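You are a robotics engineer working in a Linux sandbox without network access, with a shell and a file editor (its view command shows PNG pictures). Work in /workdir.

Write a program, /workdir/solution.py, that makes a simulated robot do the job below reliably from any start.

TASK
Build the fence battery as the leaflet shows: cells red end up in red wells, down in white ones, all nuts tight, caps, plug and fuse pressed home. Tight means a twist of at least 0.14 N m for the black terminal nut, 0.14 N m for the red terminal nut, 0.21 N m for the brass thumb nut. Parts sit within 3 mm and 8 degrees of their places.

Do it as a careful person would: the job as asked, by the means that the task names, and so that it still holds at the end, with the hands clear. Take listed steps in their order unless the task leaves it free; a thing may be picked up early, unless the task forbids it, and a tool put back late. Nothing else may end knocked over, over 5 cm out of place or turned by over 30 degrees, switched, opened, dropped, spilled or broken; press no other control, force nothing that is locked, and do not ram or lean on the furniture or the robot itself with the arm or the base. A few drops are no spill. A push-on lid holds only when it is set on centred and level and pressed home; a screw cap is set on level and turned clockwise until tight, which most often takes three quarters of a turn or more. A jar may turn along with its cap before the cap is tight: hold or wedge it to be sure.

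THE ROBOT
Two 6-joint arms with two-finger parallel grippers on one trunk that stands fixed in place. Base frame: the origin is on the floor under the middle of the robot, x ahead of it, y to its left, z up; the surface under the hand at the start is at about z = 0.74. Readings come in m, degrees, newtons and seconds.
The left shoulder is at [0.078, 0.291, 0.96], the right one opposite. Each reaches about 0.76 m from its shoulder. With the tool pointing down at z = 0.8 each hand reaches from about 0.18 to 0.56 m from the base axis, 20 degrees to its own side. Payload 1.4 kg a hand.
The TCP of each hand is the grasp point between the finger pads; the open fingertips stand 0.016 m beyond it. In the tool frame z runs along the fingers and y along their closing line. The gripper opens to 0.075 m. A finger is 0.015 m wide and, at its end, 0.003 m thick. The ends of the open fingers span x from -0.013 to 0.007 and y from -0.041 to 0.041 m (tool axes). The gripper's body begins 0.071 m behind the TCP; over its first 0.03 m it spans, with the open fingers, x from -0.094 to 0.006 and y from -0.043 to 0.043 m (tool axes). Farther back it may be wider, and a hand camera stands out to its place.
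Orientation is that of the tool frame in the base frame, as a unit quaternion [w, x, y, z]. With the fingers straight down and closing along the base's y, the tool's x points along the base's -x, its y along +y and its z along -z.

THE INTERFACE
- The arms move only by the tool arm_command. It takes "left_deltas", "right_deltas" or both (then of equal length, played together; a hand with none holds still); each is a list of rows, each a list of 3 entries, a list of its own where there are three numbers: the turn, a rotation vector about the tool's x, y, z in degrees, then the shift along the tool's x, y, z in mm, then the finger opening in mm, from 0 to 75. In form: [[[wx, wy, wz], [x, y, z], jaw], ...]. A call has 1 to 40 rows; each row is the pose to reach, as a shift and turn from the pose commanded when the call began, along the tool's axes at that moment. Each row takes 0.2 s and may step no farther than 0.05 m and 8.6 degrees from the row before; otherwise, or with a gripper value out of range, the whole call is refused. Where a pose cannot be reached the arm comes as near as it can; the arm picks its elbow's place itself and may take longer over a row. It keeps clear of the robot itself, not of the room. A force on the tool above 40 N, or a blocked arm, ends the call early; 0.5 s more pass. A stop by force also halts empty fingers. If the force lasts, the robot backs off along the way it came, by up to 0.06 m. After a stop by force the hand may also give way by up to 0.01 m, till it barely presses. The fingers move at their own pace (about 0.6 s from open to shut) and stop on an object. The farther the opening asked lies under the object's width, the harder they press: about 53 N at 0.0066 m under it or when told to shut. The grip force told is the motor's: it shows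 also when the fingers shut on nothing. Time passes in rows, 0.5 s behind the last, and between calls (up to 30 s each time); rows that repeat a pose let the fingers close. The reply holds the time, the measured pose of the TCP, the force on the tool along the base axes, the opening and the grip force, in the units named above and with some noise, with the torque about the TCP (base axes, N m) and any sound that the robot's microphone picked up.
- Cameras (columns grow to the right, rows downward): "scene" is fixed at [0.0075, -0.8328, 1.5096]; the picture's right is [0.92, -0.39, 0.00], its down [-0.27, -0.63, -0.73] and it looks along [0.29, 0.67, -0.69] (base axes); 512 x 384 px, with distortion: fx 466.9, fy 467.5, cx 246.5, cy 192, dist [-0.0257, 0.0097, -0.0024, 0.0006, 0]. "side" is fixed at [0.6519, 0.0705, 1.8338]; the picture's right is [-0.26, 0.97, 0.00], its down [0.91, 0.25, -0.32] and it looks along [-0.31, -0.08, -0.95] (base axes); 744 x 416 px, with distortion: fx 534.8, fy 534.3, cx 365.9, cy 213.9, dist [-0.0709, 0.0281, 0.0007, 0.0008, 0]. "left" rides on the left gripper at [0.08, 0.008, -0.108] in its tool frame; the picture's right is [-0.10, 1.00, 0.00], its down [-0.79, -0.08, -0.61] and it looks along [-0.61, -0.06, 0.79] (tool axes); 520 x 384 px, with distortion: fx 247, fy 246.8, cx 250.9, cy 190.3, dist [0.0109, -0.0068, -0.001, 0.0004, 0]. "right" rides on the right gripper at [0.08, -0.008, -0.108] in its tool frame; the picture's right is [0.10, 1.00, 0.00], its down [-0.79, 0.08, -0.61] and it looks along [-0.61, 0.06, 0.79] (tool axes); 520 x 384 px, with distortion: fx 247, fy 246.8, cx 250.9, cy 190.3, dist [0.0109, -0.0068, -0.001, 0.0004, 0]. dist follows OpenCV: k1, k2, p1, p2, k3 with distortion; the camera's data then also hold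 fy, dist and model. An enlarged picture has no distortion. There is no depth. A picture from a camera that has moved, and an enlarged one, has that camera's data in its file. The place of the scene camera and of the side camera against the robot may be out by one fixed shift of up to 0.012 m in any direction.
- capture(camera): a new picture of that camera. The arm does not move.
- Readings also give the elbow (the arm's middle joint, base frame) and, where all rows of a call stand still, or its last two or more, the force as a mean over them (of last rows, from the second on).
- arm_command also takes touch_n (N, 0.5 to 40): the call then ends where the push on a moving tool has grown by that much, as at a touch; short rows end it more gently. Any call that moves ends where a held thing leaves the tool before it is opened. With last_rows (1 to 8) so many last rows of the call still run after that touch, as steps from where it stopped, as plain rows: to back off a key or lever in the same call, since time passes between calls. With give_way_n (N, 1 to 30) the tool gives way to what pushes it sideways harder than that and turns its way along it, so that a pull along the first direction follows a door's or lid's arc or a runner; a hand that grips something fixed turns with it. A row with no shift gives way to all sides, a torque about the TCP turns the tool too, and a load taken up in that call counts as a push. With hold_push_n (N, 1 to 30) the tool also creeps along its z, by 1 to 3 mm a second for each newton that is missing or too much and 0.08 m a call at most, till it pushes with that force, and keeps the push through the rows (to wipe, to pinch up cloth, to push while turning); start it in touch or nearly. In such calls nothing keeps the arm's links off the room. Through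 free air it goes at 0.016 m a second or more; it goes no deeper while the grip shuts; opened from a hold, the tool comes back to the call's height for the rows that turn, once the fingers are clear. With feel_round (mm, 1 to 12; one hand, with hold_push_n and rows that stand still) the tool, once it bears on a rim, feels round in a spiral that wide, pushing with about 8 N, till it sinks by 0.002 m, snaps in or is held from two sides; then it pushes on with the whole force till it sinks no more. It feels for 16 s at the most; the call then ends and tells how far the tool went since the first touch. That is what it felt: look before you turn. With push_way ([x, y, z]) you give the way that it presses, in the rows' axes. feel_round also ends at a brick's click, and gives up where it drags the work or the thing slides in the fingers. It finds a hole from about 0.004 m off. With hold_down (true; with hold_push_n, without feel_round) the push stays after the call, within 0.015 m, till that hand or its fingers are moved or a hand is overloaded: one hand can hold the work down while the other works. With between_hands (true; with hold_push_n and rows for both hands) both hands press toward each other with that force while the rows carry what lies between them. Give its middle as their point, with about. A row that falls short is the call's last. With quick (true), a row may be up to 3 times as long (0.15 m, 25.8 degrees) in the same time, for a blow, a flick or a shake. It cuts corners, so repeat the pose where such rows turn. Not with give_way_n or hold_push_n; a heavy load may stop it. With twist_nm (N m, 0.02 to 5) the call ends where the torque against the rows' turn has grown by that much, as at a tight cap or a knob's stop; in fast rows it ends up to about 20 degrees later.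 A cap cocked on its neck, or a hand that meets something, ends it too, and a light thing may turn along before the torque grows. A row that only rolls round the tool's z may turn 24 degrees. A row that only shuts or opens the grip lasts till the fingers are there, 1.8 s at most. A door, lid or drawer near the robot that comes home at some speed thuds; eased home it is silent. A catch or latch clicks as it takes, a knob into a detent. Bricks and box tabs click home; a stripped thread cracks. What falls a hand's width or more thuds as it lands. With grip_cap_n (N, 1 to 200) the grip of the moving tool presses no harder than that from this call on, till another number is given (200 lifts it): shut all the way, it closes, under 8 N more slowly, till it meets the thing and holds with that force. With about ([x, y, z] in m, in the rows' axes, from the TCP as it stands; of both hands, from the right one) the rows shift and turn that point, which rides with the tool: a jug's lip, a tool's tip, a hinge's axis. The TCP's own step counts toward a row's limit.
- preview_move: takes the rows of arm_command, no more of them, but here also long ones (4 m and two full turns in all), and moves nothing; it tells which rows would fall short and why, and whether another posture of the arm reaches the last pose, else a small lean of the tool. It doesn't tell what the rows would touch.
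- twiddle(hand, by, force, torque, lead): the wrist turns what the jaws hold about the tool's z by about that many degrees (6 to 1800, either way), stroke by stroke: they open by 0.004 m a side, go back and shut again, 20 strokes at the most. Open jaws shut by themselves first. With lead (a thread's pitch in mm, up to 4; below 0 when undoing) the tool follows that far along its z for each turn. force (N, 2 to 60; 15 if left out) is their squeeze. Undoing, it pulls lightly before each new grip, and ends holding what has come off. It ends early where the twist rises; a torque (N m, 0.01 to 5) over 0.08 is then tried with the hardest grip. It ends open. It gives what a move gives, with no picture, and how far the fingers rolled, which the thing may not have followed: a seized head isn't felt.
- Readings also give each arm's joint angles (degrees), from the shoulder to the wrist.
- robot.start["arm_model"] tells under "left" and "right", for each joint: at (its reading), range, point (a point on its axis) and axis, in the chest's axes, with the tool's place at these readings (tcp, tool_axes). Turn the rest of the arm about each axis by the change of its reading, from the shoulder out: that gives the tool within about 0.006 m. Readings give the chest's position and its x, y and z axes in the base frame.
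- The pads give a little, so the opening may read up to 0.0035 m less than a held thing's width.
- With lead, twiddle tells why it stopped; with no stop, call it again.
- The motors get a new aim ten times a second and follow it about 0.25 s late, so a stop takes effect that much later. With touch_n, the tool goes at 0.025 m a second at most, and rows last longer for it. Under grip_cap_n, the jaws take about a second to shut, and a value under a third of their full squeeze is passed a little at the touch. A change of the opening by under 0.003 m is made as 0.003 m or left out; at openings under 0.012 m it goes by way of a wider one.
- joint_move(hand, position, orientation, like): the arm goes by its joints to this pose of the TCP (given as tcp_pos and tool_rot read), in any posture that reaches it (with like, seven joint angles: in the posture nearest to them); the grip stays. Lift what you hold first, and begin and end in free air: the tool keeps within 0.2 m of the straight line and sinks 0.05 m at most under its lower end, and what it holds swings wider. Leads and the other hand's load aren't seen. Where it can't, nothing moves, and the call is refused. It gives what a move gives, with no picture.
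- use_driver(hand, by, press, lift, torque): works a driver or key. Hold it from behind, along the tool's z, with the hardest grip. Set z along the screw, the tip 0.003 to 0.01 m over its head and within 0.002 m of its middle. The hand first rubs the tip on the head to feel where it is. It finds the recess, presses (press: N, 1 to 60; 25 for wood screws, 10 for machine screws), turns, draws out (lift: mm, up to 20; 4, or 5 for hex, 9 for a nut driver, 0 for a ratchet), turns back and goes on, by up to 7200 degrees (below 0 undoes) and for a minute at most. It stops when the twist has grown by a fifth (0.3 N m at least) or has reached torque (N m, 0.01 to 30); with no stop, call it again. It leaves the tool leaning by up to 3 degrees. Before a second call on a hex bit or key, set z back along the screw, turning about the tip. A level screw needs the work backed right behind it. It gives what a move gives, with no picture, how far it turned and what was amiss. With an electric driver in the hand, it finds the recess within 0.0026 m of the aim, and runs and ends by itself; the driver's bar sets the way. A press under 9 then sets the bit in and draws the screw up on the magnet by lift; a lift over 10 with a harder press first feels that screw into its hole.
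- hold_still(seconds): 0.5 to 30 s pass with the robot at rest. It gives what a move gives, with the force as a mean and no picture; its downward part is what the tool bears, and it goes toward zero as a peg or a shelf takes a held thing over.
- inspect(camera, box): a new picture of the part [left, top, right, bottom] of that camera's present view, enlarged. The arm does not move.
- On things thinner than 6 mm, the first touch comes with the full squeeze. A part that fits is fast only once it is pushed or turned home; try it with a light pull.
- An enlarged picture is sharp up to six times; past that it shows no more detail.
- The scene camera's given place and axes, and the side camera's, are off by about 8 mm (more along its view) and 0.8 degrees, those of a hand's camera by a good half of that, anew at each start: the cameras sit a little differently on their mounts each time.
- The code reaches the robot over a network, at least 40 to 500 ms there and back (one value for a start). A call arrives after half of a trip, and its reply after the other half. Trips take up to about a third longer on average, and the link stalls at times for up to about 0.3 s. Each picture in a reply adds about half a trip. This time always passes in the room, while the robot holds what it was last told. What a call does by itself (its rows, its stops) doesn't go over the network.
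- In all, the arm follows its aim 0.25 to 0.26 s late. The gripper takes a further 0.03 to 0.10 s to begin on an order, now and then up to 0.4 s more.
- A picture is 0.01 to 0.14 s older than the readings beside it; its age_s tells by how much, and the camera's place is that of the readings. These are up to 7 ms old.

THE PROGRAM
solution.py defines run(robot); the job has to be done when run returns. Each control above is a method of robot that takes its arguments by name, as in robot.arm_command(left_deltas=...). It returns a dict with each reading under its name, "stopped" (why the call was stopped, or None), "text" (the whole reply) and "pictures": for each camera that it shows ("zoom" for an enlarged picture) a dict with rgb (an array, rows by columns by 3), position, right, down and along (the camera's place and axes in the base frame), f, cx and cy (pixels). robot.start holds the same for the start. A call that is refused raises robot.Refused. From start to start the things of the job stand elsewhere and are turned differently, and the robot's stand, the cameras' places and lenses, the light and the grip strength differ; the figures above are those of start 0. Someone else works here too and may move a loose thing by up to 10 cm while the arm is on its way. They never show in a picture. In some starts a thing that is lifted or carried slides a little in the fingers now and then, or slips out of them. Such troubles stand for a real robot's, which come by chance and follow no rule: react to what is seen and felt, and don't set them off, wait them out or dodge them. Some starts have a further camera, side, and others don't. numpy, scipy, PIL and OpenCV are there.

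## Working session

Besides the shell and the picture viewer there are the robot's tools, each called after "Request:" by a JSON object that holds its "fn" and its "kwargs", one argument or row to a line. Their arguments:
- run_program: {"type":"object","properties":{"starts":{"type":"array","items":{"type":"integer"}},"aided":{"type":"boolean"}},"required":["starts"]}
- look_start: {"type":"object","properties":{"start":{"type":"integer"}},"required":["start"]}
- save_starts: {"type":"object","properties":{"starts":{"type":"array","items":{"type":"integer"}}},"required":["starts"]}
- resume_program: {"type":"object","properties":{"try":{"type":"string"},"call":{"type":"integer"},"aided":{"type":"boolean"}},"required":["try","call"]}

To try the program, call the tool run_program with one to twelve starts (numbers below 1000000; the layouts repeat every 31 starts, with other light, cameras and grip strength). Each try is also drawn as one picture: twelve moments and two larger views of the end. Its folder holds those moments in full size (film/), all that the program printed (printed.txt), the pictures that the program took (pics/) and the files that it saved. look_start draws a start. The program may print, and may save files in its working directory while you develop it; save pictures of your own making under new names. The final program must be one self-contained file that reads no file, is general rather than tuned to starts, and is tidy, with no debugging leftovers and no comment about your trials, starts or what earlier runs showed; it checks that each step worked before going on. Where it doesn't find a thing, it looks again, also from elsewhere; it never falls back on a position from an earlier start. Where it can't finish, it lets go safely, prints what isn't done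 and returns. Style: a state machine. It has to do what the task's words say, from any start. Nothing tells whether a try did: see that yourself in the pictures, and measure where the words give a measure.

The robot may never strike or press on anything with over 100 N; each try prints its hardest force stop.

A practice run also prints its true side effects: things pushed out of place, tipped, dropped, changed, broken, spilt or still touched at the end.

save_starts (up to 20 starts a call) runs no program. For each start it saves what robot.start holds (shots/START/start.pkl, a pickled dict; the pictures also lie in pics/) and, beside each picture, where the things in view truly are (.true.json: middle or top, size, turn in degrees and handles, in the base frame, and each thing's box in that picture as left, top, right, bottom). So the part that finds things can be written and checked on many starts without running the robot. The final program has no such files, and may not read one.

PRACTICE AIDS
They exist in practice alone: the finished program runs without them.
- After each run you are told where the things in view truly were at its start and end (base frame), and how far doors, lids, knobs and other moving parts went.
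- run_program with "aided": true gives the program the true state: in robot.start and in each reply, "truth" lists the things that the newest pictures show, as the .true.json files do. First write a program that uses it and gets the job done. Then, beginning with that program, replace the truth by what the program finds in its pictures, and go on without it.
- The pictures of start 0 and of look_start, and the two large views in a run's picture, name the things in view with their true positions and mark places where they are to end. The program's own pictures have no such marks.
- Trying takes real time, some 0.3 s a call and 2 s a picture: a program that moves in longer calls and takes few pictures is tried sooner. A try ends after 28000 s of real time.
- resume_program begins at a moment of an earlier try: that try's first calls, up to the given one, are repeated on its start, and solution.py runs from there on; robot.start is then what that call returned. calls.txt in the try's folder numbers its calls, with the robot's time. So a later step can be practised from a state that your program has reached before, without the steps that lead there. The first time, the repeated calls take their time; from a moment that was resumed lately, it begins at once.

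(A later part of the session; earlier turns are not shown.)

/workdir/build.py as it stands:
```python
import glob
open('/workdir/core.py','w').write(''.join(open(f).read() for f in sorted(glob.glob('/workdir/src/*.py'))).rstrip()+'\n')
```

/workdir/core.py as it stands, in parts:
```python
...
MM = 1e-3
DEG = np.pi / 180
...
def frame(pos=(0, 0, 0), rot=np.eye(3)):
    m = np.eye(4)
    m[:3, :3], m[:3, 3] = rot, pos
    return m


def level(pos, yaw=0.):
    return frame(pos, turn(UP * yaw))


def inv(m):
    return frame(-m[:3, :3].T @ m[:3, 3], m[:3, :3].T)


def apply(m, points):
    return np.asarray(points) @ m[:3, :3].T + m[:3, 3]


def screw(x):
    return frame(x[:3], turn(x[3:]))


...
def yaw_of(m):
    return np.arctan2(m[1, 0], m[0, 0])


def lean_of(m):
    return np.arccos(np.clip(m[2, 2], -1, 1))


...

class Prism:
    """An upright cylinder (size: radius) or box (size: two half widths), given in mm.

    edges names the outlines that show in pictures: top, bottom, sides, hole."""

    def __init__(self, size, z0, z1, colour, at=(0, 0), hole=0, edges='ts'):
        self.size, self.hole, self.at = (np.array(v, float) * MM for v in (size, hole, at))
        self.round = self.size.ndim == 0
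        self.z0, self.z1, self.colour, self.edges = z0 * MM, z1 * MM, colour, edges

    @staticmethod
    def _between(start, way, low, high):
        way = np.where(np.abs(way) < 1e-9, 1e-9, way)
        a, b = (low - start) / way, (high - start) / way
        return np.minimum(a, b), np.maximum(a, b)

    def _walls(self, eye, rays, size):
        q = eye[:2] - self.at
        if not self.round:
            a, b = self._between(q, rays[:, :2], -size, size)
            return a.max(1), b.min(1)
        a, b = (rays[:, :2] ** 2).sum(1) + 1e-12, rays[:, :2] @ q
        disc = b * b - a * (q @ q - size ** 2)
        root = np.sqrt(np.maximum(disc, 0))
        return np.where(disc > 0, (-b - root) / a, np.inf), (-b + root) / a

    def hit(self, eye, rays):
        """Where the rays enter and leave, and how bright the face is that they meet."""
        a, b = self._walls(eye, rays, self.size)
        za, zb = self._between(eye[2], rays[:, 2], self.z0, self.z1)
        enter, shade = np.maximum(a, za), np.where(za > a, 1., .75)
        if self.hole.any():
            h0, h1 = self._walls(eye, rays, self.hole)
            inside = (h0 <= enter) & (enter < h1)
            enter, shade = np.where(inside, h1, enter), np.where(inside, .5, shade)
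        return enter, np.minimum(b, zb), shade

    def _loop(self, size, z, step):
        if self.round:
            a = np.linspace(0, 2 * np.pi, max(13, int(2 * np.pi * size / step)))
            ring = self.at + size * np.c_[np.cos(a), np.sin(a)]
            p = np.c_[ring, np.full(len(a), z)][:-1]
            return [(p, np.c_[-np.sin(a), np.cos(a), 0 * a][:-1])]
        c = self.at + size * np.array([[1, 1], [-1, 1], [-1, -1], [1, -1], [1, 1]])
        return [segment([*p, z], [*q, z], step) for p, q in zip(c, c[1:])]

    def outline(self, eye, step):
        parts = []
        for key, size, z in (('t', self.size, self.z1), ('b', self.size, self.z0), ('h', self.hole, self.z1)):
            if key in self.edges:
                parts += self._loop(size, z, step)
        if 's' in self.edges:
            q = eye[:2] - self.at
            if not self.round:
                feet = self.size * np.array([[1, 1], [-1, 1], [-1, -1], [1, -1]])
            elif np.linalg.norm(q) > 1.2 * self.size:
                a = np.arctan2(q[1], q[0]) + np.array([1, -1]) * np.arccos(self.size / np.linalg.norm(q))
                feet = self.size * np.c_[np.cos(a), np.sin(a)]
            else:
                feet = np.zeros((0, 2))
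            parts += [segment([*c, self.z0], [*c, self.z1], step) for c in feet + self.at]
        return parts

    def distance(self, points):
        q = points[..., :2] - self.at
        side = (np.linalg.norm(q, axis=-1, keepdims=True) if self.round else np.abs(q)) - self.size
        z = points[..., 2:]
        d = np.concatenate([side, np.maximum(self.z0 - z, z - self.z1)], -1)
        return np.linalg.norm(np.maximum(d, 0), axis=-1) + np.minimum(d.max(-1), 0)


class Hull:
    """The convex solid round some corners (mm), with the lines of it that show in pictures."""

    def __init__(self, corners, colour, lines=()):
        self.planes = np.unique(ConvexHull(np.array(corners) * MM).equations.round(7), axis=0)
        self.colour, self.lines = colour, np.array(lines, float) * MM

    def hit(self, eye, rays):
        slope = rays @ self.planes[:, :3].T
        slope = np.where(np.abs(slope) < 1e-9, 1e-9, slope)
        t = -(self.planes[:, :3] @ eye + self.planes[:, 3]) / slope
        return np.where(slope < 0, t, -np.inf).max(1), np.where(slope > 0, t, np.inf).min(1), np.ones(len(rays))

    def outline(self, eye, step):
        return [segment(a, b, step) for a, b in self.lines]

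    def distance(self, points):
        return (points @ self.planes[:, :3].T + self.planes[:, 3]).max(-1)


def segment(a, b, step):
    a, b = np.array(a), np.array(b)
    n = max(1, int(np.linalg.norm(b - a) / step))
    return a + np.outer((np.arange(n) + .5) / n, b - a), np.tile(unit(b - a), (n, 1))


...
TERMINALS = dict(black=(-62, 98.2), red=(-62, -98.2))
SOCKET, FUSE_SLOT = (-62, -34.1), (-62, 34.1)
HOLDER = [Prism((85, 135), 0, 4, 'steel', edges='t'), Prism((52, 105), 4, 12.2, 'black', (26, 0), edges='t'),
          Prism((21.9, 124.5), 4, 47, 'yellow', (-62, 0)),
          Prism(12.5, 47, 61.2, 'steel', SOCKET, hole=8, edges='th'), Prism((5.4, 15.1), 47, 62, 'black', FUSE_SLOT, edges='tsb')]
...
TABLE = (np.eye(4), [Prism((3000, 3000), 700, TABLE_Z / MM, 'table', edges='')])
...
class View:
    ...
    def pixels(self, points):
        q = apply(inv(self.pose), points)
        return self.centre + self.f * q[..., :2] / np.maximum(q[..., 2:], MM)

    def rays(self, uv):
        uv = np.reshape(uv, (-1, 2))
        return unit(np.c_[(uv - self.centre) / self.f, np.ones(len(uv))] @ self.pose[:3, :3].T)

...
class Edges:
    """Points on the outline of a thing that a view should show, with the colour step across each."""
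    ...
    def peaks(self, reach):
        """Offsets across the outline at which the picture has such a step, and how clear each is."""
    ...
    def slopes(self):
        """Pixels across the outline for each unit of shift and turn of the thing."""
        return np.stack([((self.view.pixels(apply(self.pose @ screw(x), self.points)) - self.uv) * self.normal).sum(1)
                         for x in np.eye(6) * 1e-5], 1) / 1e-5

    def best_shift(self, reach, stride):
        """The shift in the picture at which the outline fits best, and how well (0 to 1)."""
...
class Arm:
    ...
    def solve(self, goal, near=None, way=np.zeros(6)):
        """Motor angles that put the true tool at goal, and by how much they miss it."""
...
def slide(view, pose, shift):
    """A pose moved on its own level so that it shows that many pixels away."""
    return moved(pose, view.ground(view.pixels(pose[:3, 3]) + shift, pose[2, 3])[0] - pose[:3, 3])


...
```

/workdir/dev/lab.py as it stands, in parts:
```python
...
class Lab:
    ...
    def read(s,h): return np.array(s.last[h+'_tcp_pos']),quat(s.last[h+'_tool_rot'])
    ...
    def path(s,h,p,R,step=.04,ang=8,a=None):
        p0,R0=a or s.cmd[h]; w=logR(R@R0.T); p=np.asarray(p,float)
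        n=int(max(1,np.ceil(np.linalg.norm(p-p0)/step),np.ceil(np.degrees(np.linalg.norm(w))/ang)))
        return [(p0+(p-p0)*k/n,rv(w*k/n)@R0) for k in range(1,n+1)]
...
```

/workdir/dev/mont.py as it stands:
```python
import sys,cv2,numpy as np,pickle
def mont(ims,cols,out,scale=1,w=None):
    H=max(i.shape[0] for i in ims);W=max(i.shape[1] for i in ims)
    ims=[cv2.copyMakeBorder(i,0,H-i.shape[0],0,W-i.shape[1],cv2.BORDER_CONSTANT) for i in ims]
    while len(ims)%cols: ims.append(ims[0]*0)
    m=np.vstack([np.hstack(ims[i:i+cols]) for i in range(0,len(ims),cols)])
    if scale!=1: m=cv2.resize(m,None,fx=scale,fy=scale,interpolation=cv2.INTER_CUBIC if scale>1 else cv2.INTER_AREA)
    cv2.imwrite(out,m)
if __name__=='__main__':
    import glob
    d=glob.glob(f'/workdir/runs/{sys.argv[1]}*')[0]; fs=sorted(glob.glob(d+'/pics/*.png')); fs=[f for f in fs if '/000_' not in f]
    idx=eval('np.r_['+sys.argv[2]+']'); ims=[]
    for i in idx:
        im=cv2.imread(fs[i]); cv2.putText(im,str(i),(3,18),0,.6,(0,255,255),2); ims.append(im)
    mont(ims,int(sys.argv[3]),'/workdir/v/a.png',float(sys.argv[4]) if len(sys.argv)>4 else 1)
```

View /workdir/v/a1.png

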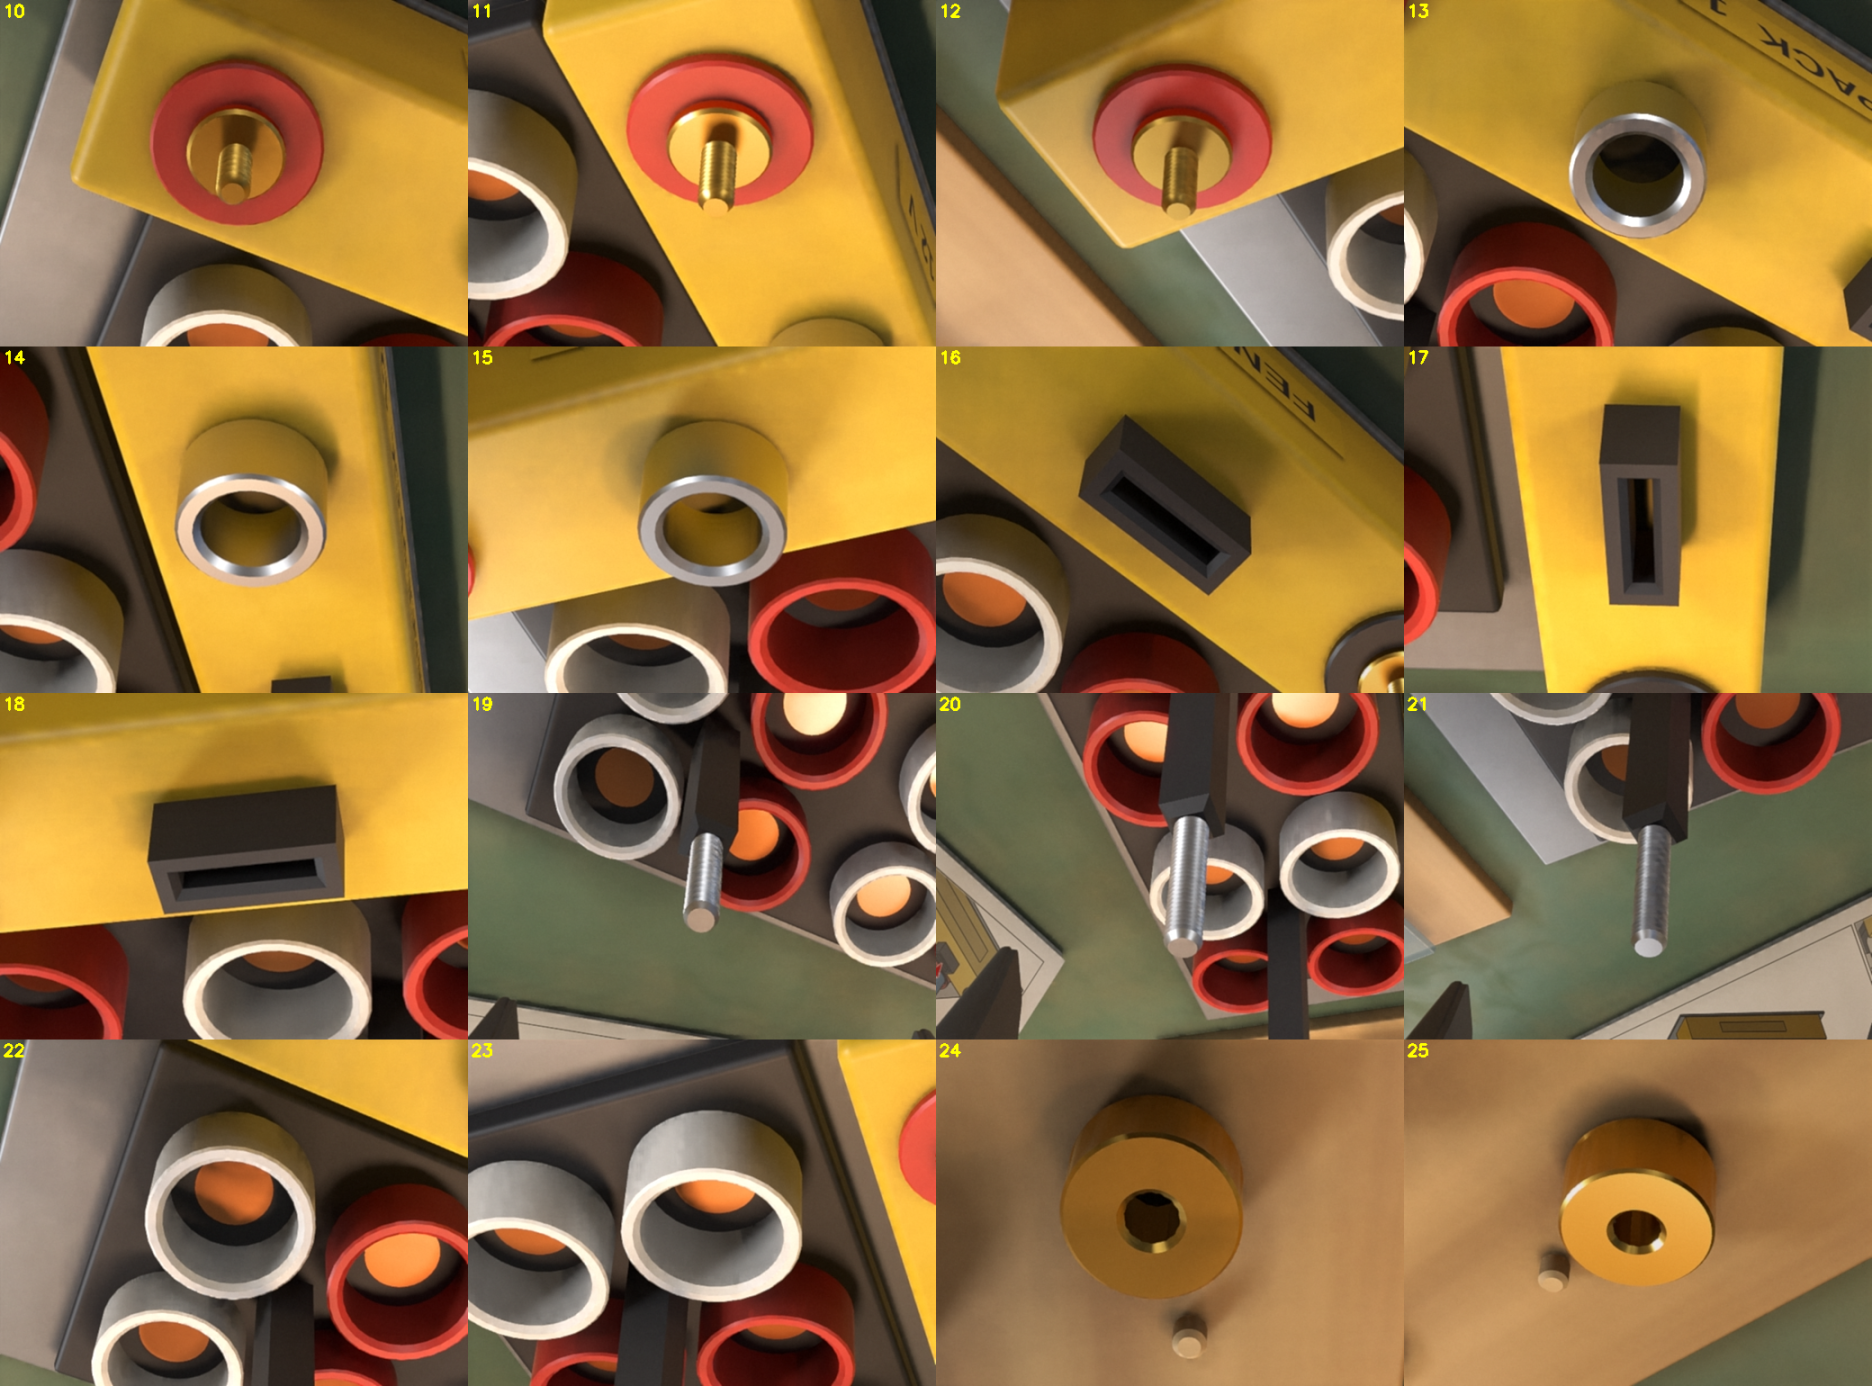

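View /workdir/v/a2.png

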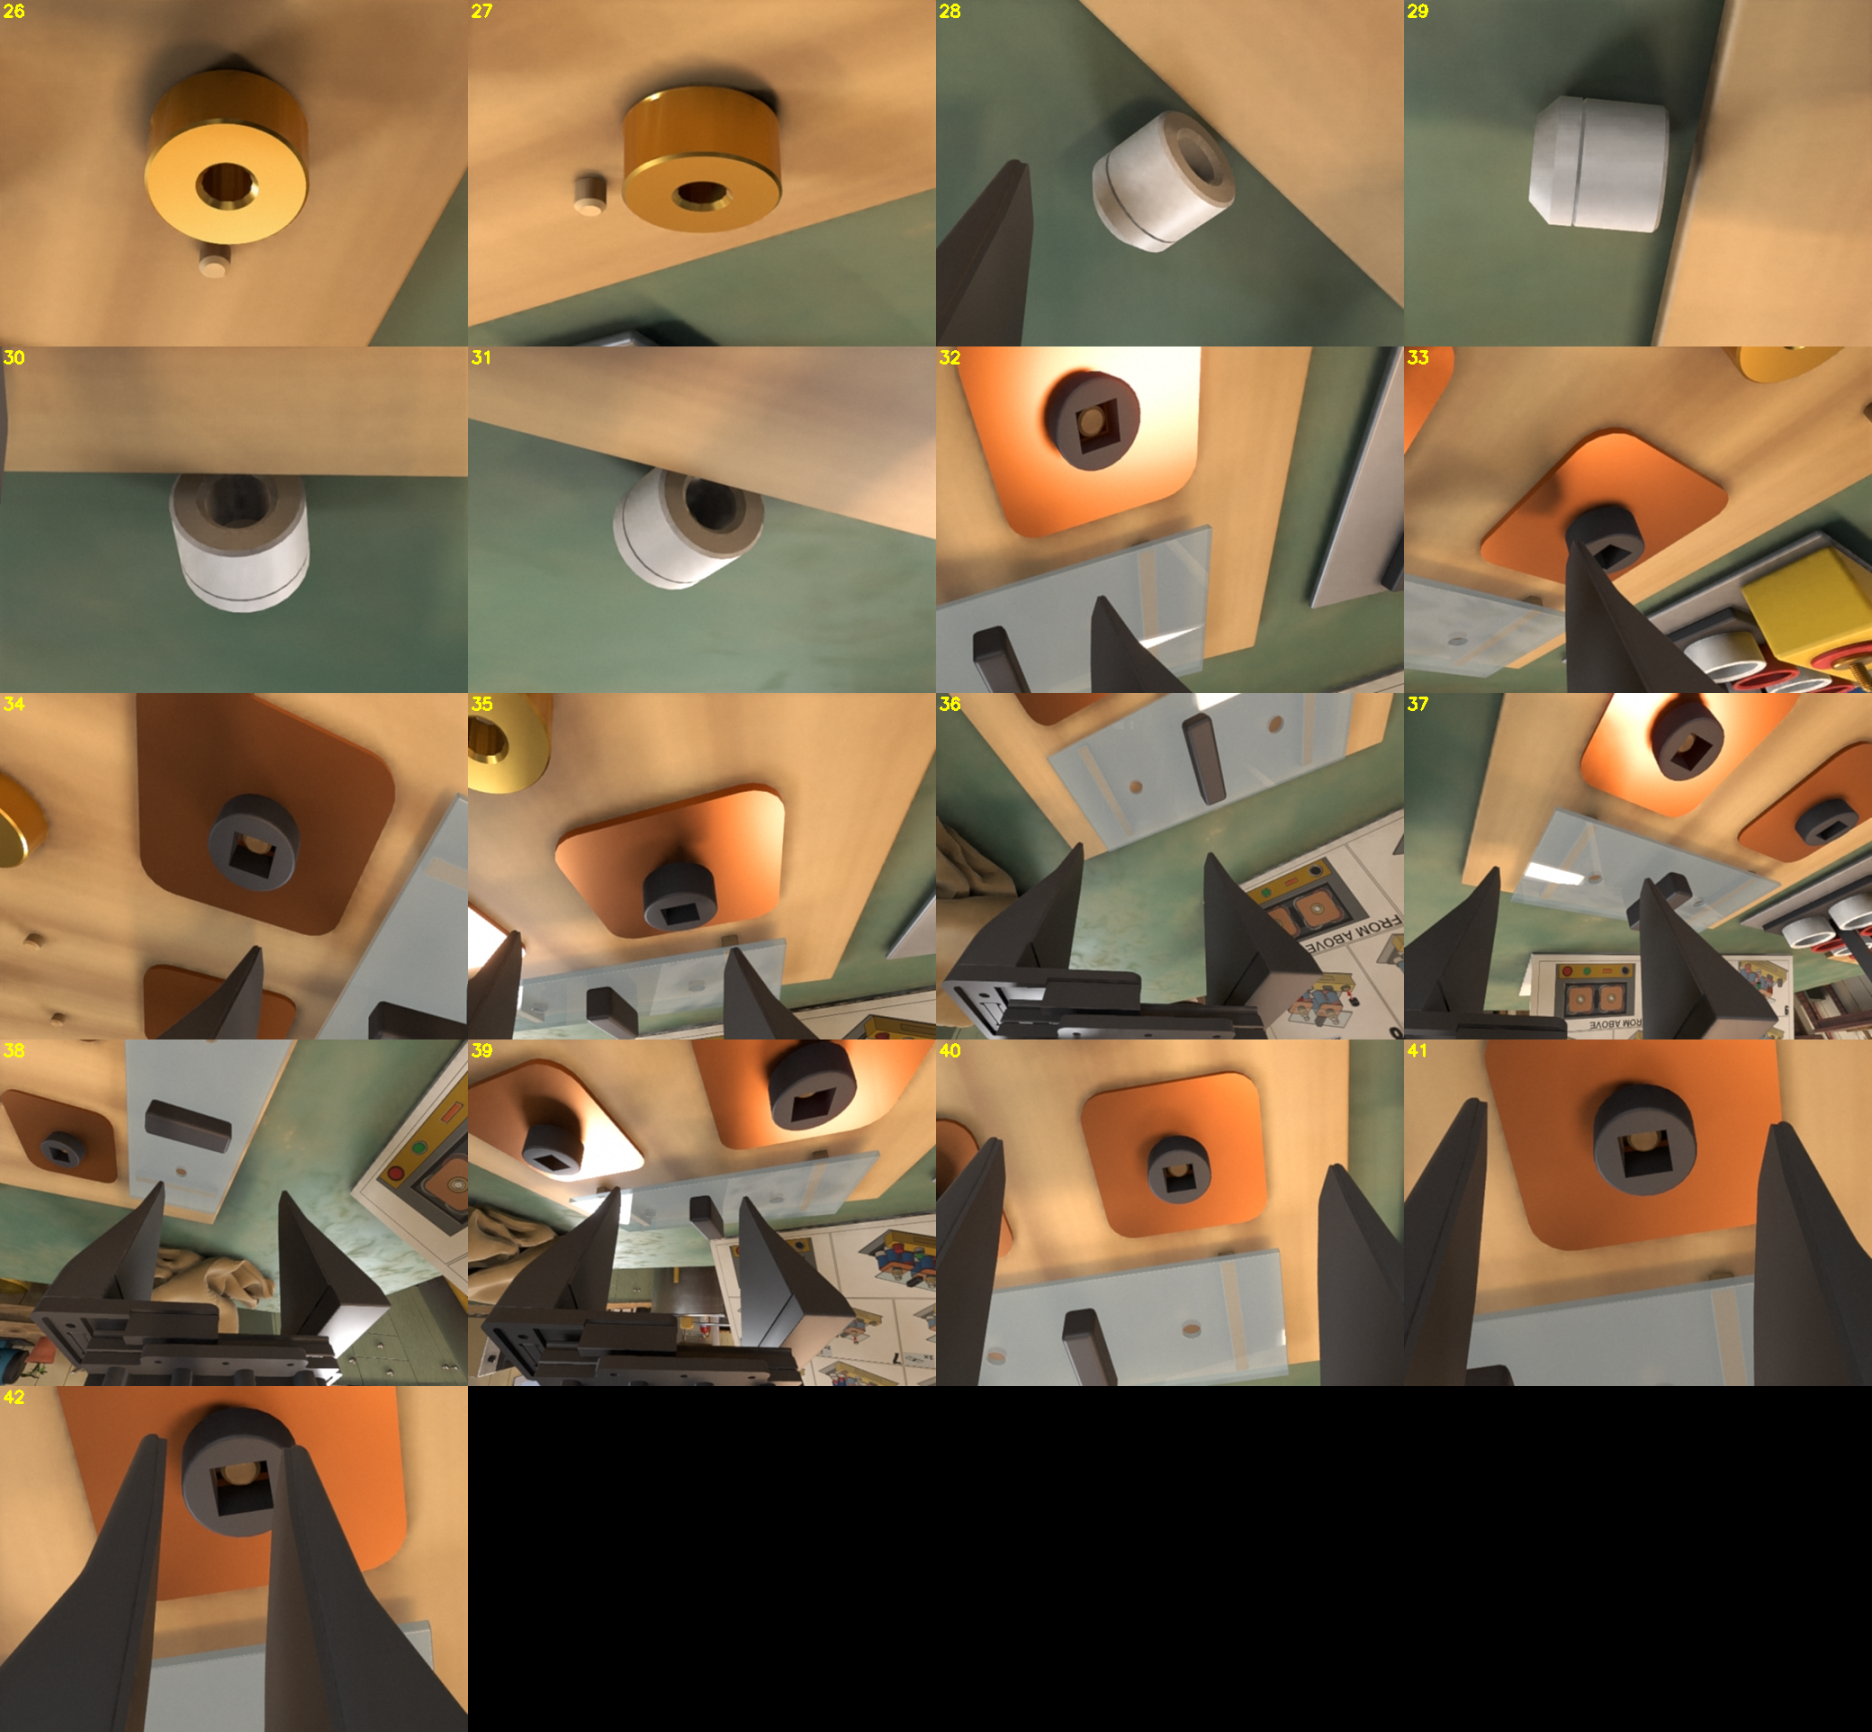

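View /workdir/v/a3.png

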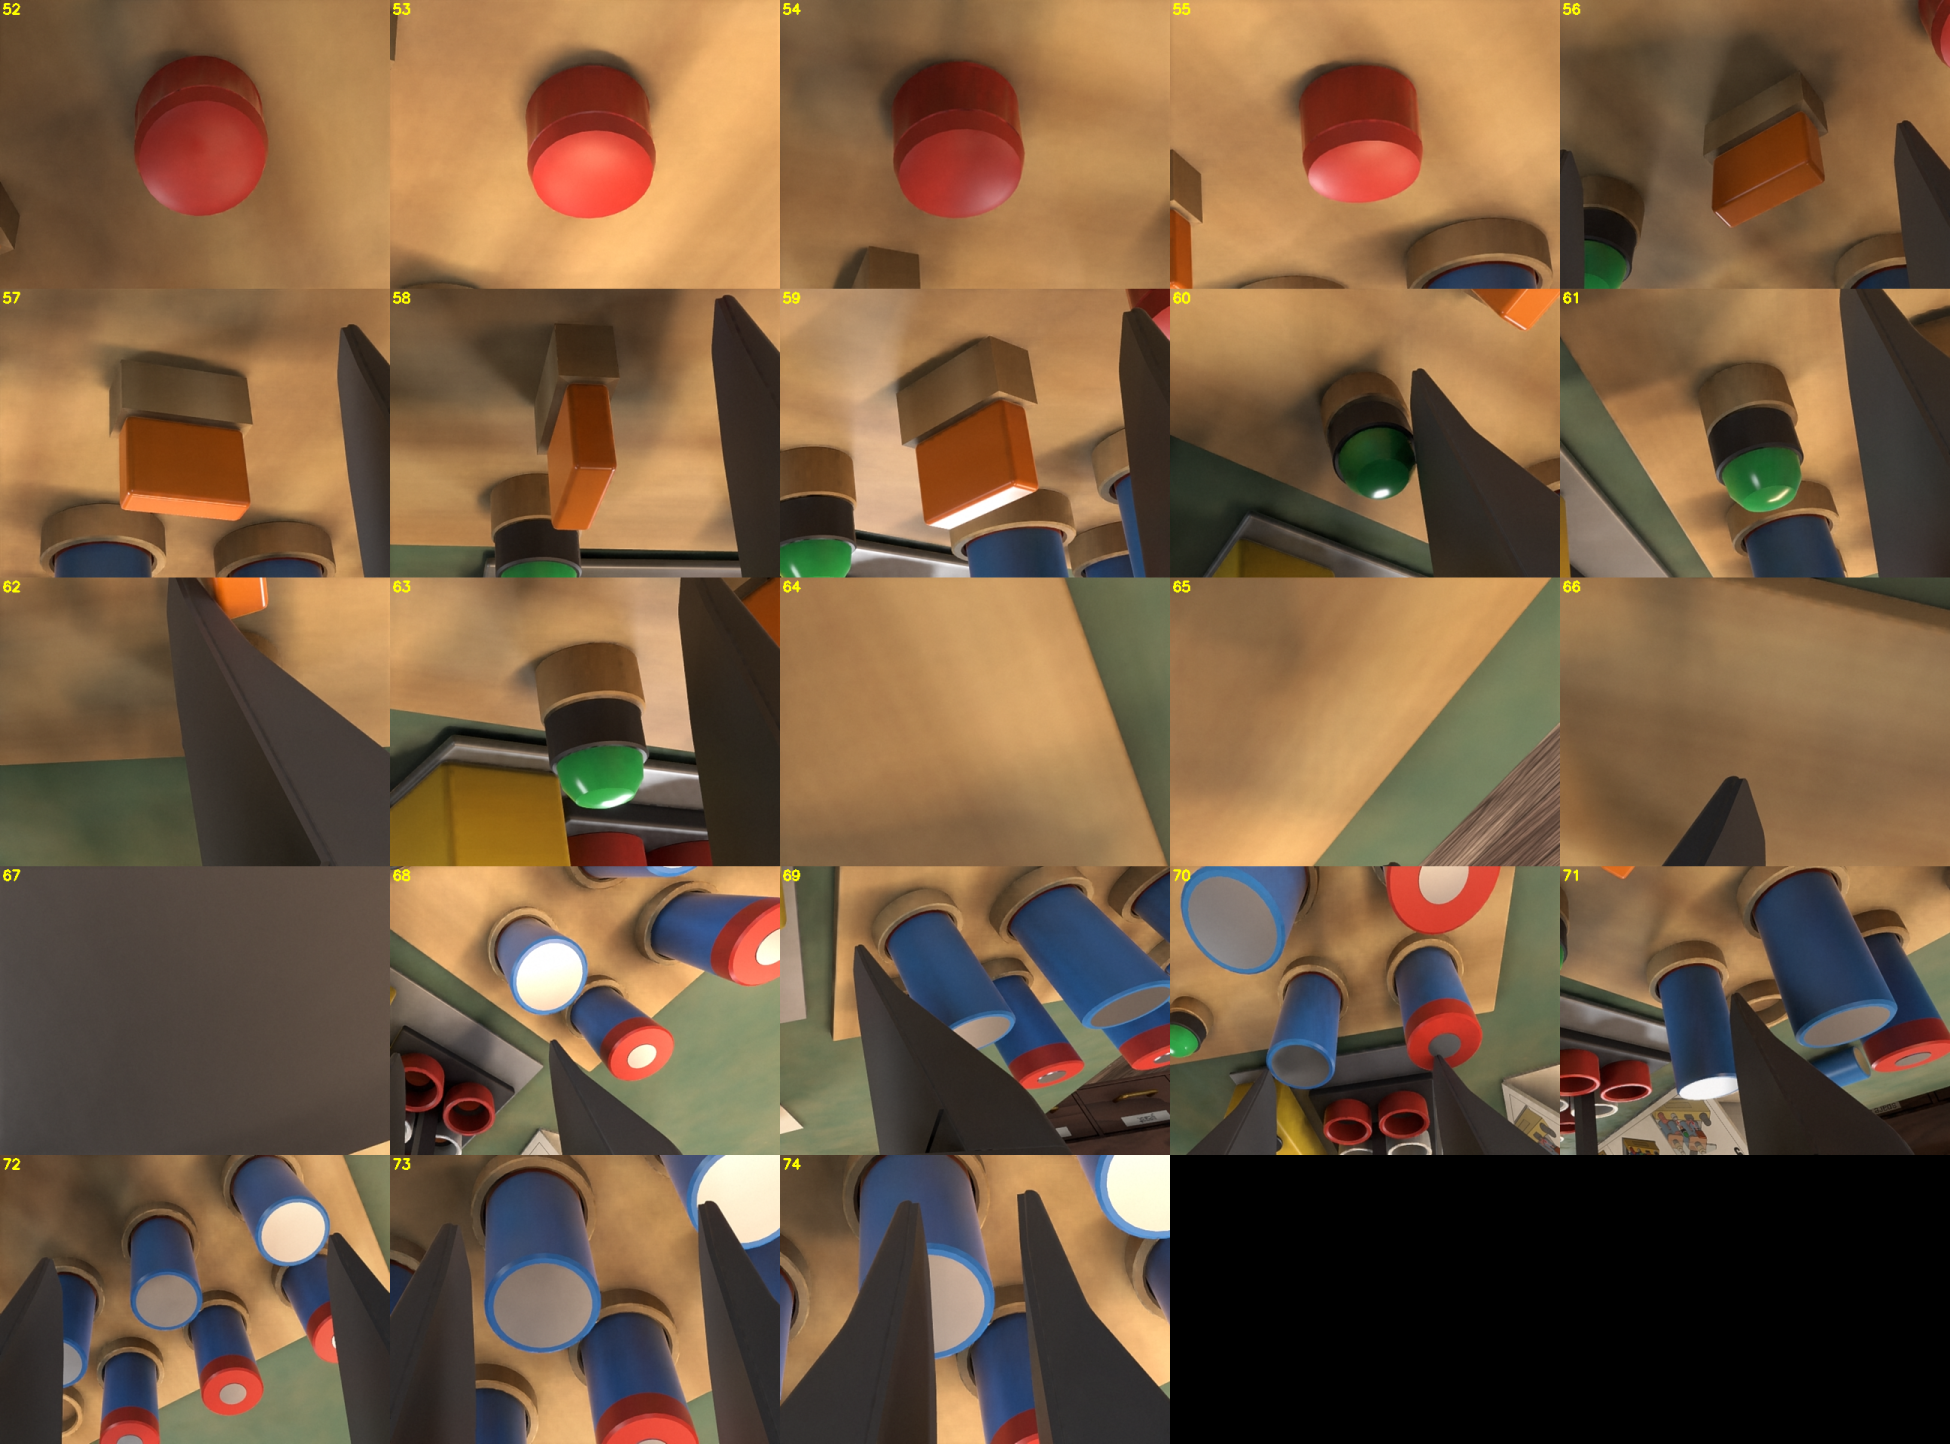

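```bash
cd /workdir && python3 - <<'E'
import re
s=open('src/a_geom.py').read()
a=s.index('class Prism:'); b=s.index('class Hull:')
new='''class Prism:
    """An upright cylinder (size: radius), cone (top: upper radius) or box (size: two half widths), in mm.

    edges names the outlines that show in pictures: top, bottom, sides, hole."""

    def __init__(self, size, z0, z1, colour, at=(0, 0), hole=0, edges='ts', top=None):
        self.size, self.hole, self.at = (np.array(v, float) * MM for v in (size, hole, at))
        self.round = self.size.ndim == 0
        self.z0, self.z1, self.colour, self.edges = z0 * MM, z1 * MM, colour, edges
        self.top = self.size if top is None else np.array(top * MM)
        self.taper = 0. if top is None else (top - size) / (z1 - z0)

    @staticmethod
    def _between(start, way, low, high):
        way = np.where(np.abs(way) < 1e-9, 1e-9, way)
        a, b = (low - start) / way, (high - start) / way
        return np.minimum(a, b), np.maximum(a, b)

    def _walls(self, eye, rays, size, taper=0.):
        q = eye[:2] - self.at
        if size.ndim:
            a, b = self._between(q, rays[:, :2], -size, size)
            return a.max(1), b.min(1)
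        radius, growth = size + taper * (eye[2] - self.z0), taper * rays[:, 2]
        a, b = (rays[:, :2] ** 2).sum(1) - growth ** 2 + 1e-12, rays[:, :2] @ q - radius * growth
        disc = b * b - a * (q @ q - radius ** 2)
        root = np.sqrt(np.maximum(disc, 0))
        enter = np.where((a < 0) & (growth < 0), -np.inf, (-b - root) / a)
        return np.where(disc > 0, enter, np.inf), np.where((a < 0) & (growth > 0), np.inf, (root - b) / a)

    def hit(self, eye, rays):
        """Where the rays enter and leave, and how bright the face is that they meet."""
        a, b = self._walls(eye, rays, self.size, self.taper)
        za, zb = self._between(eye[2], rays[:, 2], self.z0, self.z1)
        enter, shade = np.maximum(a, za), np.where(za > a, 1., .75)
        if self.hole.any():
            h0, h1 = self._walls(eye, rays, self.hole)
            inside = (h0 <= enter) & (enter < h1)
            enter, shade = np.where(inside, h1, enter), np.where(inside, .45, shade)
        return enter, np.minimum(b, zb), shade

    def _loop(self, size, z, step):
        if not size.ndim:
            a = np.linspace(0, 2 * np.pi, max(12, int(2 * np.pi * size / step)), endpoint=False)
            ring = self.at + size * np.c_[np.cos(a), np.sin(a)]
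            return [(np.c_[ring, np.full(len(a), z)], np.c_[-np.sin(a), np.cos(a), 0 * a])]
        c = self.at + size * np.array([[1, 1], [-1, 1], [-1, -1], [1, -1], [1, 1]])
        return [segment([*p, z], [*q, z], step) for p, q in zip(c, c[1:])]

    def outline(self, eye, step):
        parts = []
        for key, size, z in (('t', self.top, self.z1), ('b', self.size, self.z0), ('h', self.hole, self.z1)):
            if key in self.edges:
                parts += self._loop(size, z, step)
        if 's' in self.edges:
            q, radius, ways = eye[:2] - self.at, self.size + self.taper * (eye[2] - self.z0), []
            if not self.round:
                ways = np.array([[1, 1], [-1, 1], [-1, -1], [1, -1]])
            elif np.linalg.norm(q) > 1.1 * abs(radius):
                a = np.arctan2(q[1], q[0]) + np.array([1, -1]) * np.arccos(radius / np.linalg.norm(q))
                ways = np.c_[np.cos(a), np.sin(a)]
            parts += [segment([*self.at + self.size * w, self.z0], [*self.at + self.top * w, self.z1], step) for w in ways]
        return parts

    def distance(self, points):
        q = points[..., :2] - self.at
        side = (np.linalg.norm(q, axis=-1, keepdims=True) if self.round else np.abs(q)) - np.maximum(self.size, self.top)
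        z = points[..., 2:]
        d = np.concatenate([side, np.maximum(self.z0 - z, z - self.z1)], -1)
        return np.linalg.norm(np.maximum(d, 0), axis=-1) + np.minimum(d.max(-1), 0)


'''
open('src/a_geom.py','w').write(s[:a]+new+s[b:])
E
python3 build.py
cat > dev/meas.py <<'E'
"""multi-view measurement of a model: per solid (radius/half widths, top radius, z0, z1, hole)"""
import sys,pickle,copy; sys.path[:0]=['/workdir','/workdir/dev']
from core import *
from mont import mont
np.set_printoptions(precision=2,suppress=True,linewidth=200)
def load(run):
    import glob
    d=pickle.load(open(glob.glob(f'/workdir/runs/{run}*')[0]+'/data.pkl','rb'))
    return d
def wake(v):
    if v.smooth is None: v.smooth=cv2.GaussianBlur(v.rgb.astype(np.float32),(0,0),.8)
    return v
def overlay(v,pose,solids,others=(),step=1*MM,allpts=False,scale=1,col=(0,255,0),im=None):
    if im is None: im=cv2.resize(v.rgb[...,::-1].copy(),None,fx=scale,fy=scale,interpolation=cv2.INTER_CUBIC)
    if allpts:
        for s in solids:
            for p,_ in s.outline(apply(inv(pose),v.pose[:3,3]),step):
                for u in v.pixels(apply(pose,p)): cv2.circle(im,tuple(np.int32((u*scale+(scale-1)/2)*16)),8,(255,0,255),-1,cv2.LINE_AA,4)
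    for u in Edges(v,pose,solids,list(others),step).uv: cv2.circle(im,tuple(np.int32((u*scale+(scale-1)/2)*16)),12,col,-1,cv2.LINE_AA,4)
    return im
def measure(views,pose,make,p0,free,others,spread,reaches=(14,8,5,4,3,3),step=1*MM,cam=(.4*MM,.08*DEG),ps=1.):
    """make(**p)->solids; free: names"""
    p=dict(p0); views=[copy.copy(wake(v)) for v in views]; n=len(views); nf=len(free)
    tot=np.zeros(6+nf+6*n); sp=np.r_[spread,[ps]*nf,np.tile([cam[0]]*3+[cam[1]]*3,n)]
    for reach in reaches:
        solids=make(**p); J=[];PL=[];WT=[]
        for i,v in enumerate(views):
            e=Edges(v,pose,solids,others,step)
            if not len(e): continue
            j=np.zeros((len(e),len(tot))); j[:,:6]=e.slopes(); eye=apply(inv(pose),v.pose[:3,3])
            base=np.concatenate([q for s in solids for q,_ in s.outline(eye,step)])
            idx=np.array([np.abs(base-q).sum(1).argmin() for q in e.points])
            for k,name in enumerate(free):
                for h in(1e-3,-1e-3):
                    b2=np.concatenate([q for s in make(**{**p,name:p[name]+h}) for q,_ in s.outline(eye,step)])
                    if len(b2)==len(base): break
                else: continue
                j[:,6+k]=((v.pixels(apply(pose,b2[idx]))-e.uv)*e.normal).sum(1)/h
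            for k,x in enumerate(np.eye(6)*1e-5):
                v2=copy.copy(v); v2.pose=v.pose@screw(x); j[:,6+nf+6*i+k]=((v2.pixels(apply(pose,e.points))-e.uv)*e.normal).sum(1)/1e-5
            pl,wt=e.peaks(reach); J.append(j);PL.append(pl);WT.append(wt)
        J,PL,WT=map(np.concatenate,(J,PL,WT)); x=np.zeros(len(tot)); prior=np.diag(1/sp**2)
        for blur in np.geomspace(reach*.6,max(.6,reach*.15),8):
            w=WT*np.exp(-.5*((PL-(J@x)[:,None])/blur)**2); t=w.sum(1); f=t/(t+.15); W=J.T*f/(blur**2+.3); H=W@J+prior
            x=np.linalg.solve(H,W@((w*PL).sum(1)/(t+1e-9))-prior@tot)
        tot+=x; pose=pose@screw(x[:6])
        for k,name in enumerate(free): p[name]+=x[6+k]
        for i,v in enumerate(views): v.pose=v.pose@screw(x[6+nf+6*i:12+nf+6*i])
    sd=np.sqrt(np.diag(np.linalg.inv(H)))[6:6+nf]
    print('score %.2f'%f.mean(),' '.join('%s=%.2f(%.2f)'%(k,p[k],s) for k,s in zip(free,sd)),'pos',pose[:3,3]*1000,'lean %.1f'%(lean_of(pose)/DEG))
    return p,pose,views
def start(views,pose,solids,others,reach=60):
    for v in views[:1]:
        s,sc=Edges(wake(v),pose,solids,others,1.5*MM).best_shift(reach,3); pose=slide(v,pose,s)
    return pose
TRAY=(np.eye(4),[Prism((3000,3000),700,749,'wood',edges='')])
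E
cat > dev/m1.py <<'E'
from meas import *
d=load('010'); T=lambda t:[v for v in d['views'] if getattr(v,'tag','')==t]; H=d['holder']; ims=[]
SP=[.003,.003,.002,.003,.003,1e-4]
def go(tag,pose,make,p0,free,others,spread=SP,sel=None,first=True,**k):
    vs=T(tag); vs=vs if sel is None else [vs[i] for i in sel]
    if first: pose=start(vs,pose,make(**p0),others)
    print(tag,end=' '); p,pose,vs=measure(vs,pose,make,p0,free.split(),others,spread,**k)
    ims.extend(overlay(v,pose,make(**p),others,1.5*MM) for v in vs[:2]); return pose
at=lambda tag,z:level([*T(tag)[0].target[:2],z])
go('nut',at('nut',.749),lambda r,h,rh:[Prism(r,0,h,'brass',hole=rh,edges='tsbh')],dict(r=14,h=13.6,rh=4.3),'r h rh',[TRAY])
go('rednut',at('rednut',.749),lambda r,h,r2,h2:[Prism(r,0,h,'red',edges='tsb'),Prism(r,h,h2,'red',top=r2,edges='ts')],dict(r=13.5,h=15,r2=12,h2=20),'r h r2 h2',[TRAY])
rail=(H,[HOLDER[2]])
go('rail0',H@frame(np.r_[TERMINALS['red'],0]*MM),lambda r,z,r2,z2,r3,z3,r4,z4:[Prism(r,47,z,'red',edges='t'),Prism(r2,z,z2,'brass',edges='t'),Prism(r3,z2,z3,'steel',edges='s'),Prism(r3,z3,z4,'steel',top=r4,edges='t')],dict(r=15.5,z=50,r2=8.5,z2=53,r3=3,z3=65,r4=1.8,z4=66.5),'r z r2 z2 r3 r4 z4',[rail],[.001,.001,.0002,.002,.002,1e-4],first=False)
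go('rail1',H@frame(np.r_[SOCKET,0]*MM),lambda r,z,rh:[Prism(r,47,z,'steel',hole=rh,edges='th')],dict(r=12,z=61,rh=8),'r z rh',[rail],[.001,.001,.0002,.002,.002,1e-4],first=False)
go('rail2',H@frame(np.r_[FUSE_SLOT,0]*MM),lambda a,b,z,z0:[Prism((a,b),z0,z,'black',edges='tsb')],dict(a=5.4,b=15,z=62,z0=47),'a b z z0',[rail],[.001,.001,.0002,.002,.002,.01],first=False)
go('well',H@frame([.002,-.076,0]),lambda r,z,rh:[Prism(r,12,z,'white',hole=rh,edges='tsh')],dict(r=21,z=33,rh=17),'r z rh',[(H,HOLDER[:2])],[.001,.001,.0002,.002,.002,1e-4],first=False)
go('post',H@frame([.026,-.052,0]),lambda a,z,r,z2,r3,z3:[Prism((a,a),12,z,'black',edges='s'),Prism(r,z+3,z2,'steel',edges='s'),Prism(r,z2,z3,'steel',top=r3,edges='t')],dict(a=5.7,z=88,r=3.9,z2=128,r3=2.7,z3=130),'a r r3 z3',[(H,HOLDER[:2]+HOLDER[5:13]),TABLE],[.001,.001,.0002,.002,.002,.01],first=False)
p=go('fuse',at('fuse',.749)@level([0,0,0],.07),lambda a,b,z0,z1:[Prism((a,b),z0,z1,'orange',edges='tsb')],dict(a=3.6,b=13,z0=13,z1=32),'a b z0 z1',[(np.eye(4),[Prism((3000,3000),700,749,'table',edges='')])],[.003,.003,.0002,.003,.003,.1],reaches=(20,14,10,8,5,4,3),ps=3)
p=go('plug',at('plug',.749),lambda r,z0,z1,r2,r3,z2:[Prism(r,z0,z1,'black',edges='tsb'),Prism(r2,z1,z2,'green',top=r3,edges='ts')],dict(r=11,z0=13,z1=25,r2=10,r3=6.5,z2=34),'r z0 z1 r2 r3 z2',[TRAY],[.003,.003,.0002,.003,.003,1e-4],sel=[1,3,0],reaches=(20,14,10,8,5,4,3),ps=3)
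t=[t for t in d['truth'] if t['name']=='copper link plate'][0]; print(t)
def plate(a,t,r,h,s): return [Hull([(x,y,z) for z in(0,t) for x in(-a,a) for y in(-a+5,a-5)]+[(y,x,z) for z in(0,t) for x in(-a,a) for y in(-a+5,a-5)],'copper',[((k*a,-26,t),(k*a,26,t)) for k in(1,-1)]+[((-26,k*a,t),(26,k*a,t)) for k in(1,-1)]),Prism(r,t,h,'black',hole=(s,s),edges='tsbh')]
go('plate',level([*T('plate')[0].target[:2],.749],t['yaw']*DEG+yaw_of(d['W'])),plate,dict(a=37,t=2,r=12,h=16,s=6.2),'a t r h s',[TRAY],[.003,.003,.001,.01,.01,.1])
mont(ims,5,'/workdir/v/a.png',.75)
E
cd dev && python3 m1.py
```

```text
Traceback (most recent call last):
  File "/workdir/dev/m1.py", line 10, in <module>
    go('nut',at('nut',.749),lambda r,h,rh:[Prism(r,0,h,'brass',hole=rh,edges='tsbh')],dict(r=14,h=13.6,rh=4.3),'r h rh',[TRAY])
    ~~^^^^^^^^^^^^^^^^^^^^^^^^^^^^^^^^^^^^^^^^^^^^^^^^^^^^^^^^^^^^^^^^^^^^^^^^^^^^^^^^^^^^^^^^^^^^^^^^^^^^^^^^^^^^^^^^^^^^^^^^^
  File "/workdir/dev/m1.py", line 6, in go
    if first: pose=start(vs,pose,make(**p0),others)
                   ~~~~~^^^^^^^^^^^^^^^^^^^^^^^^^^^
  File "/workdir/dev/meas.py", line 54, in start
    s,sc=Edges(wake(v),pose,solids,others,1.5*MM).best_shift(reach,3); pose=slide(v,pose,s)
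         ~~~~~^^^^^^^^^^^^^^^^^^^^^^^^^^^^^^^^^^^
  File "/workdir/core.py", line 304, in __init__
    depth, colour = cast([(pose, solids)] + others + view.carried(), eye, view.rays(probes))
                    ~~~~^^^^^^^^^^^^^^^^^^^^^^^^^^^^^^^^^^^^^^^^^^^^^^^^^^^^^^^^^^^^^^^^^^^^
  File "/workdir/core.py", line 202, in cast
    enter, leave, shade = solid.hit(start, ways)
                          ~~~~~~~~~^^^^^^^^^^^^^
  File "/workdir/core.py", line 130, in hit
    a, b = self._walls(eye, rays, self.size, self.taper)
                                             ^^^^^^^^^^
AttributeError: 'Prism' object has no attribute 'taper'
```

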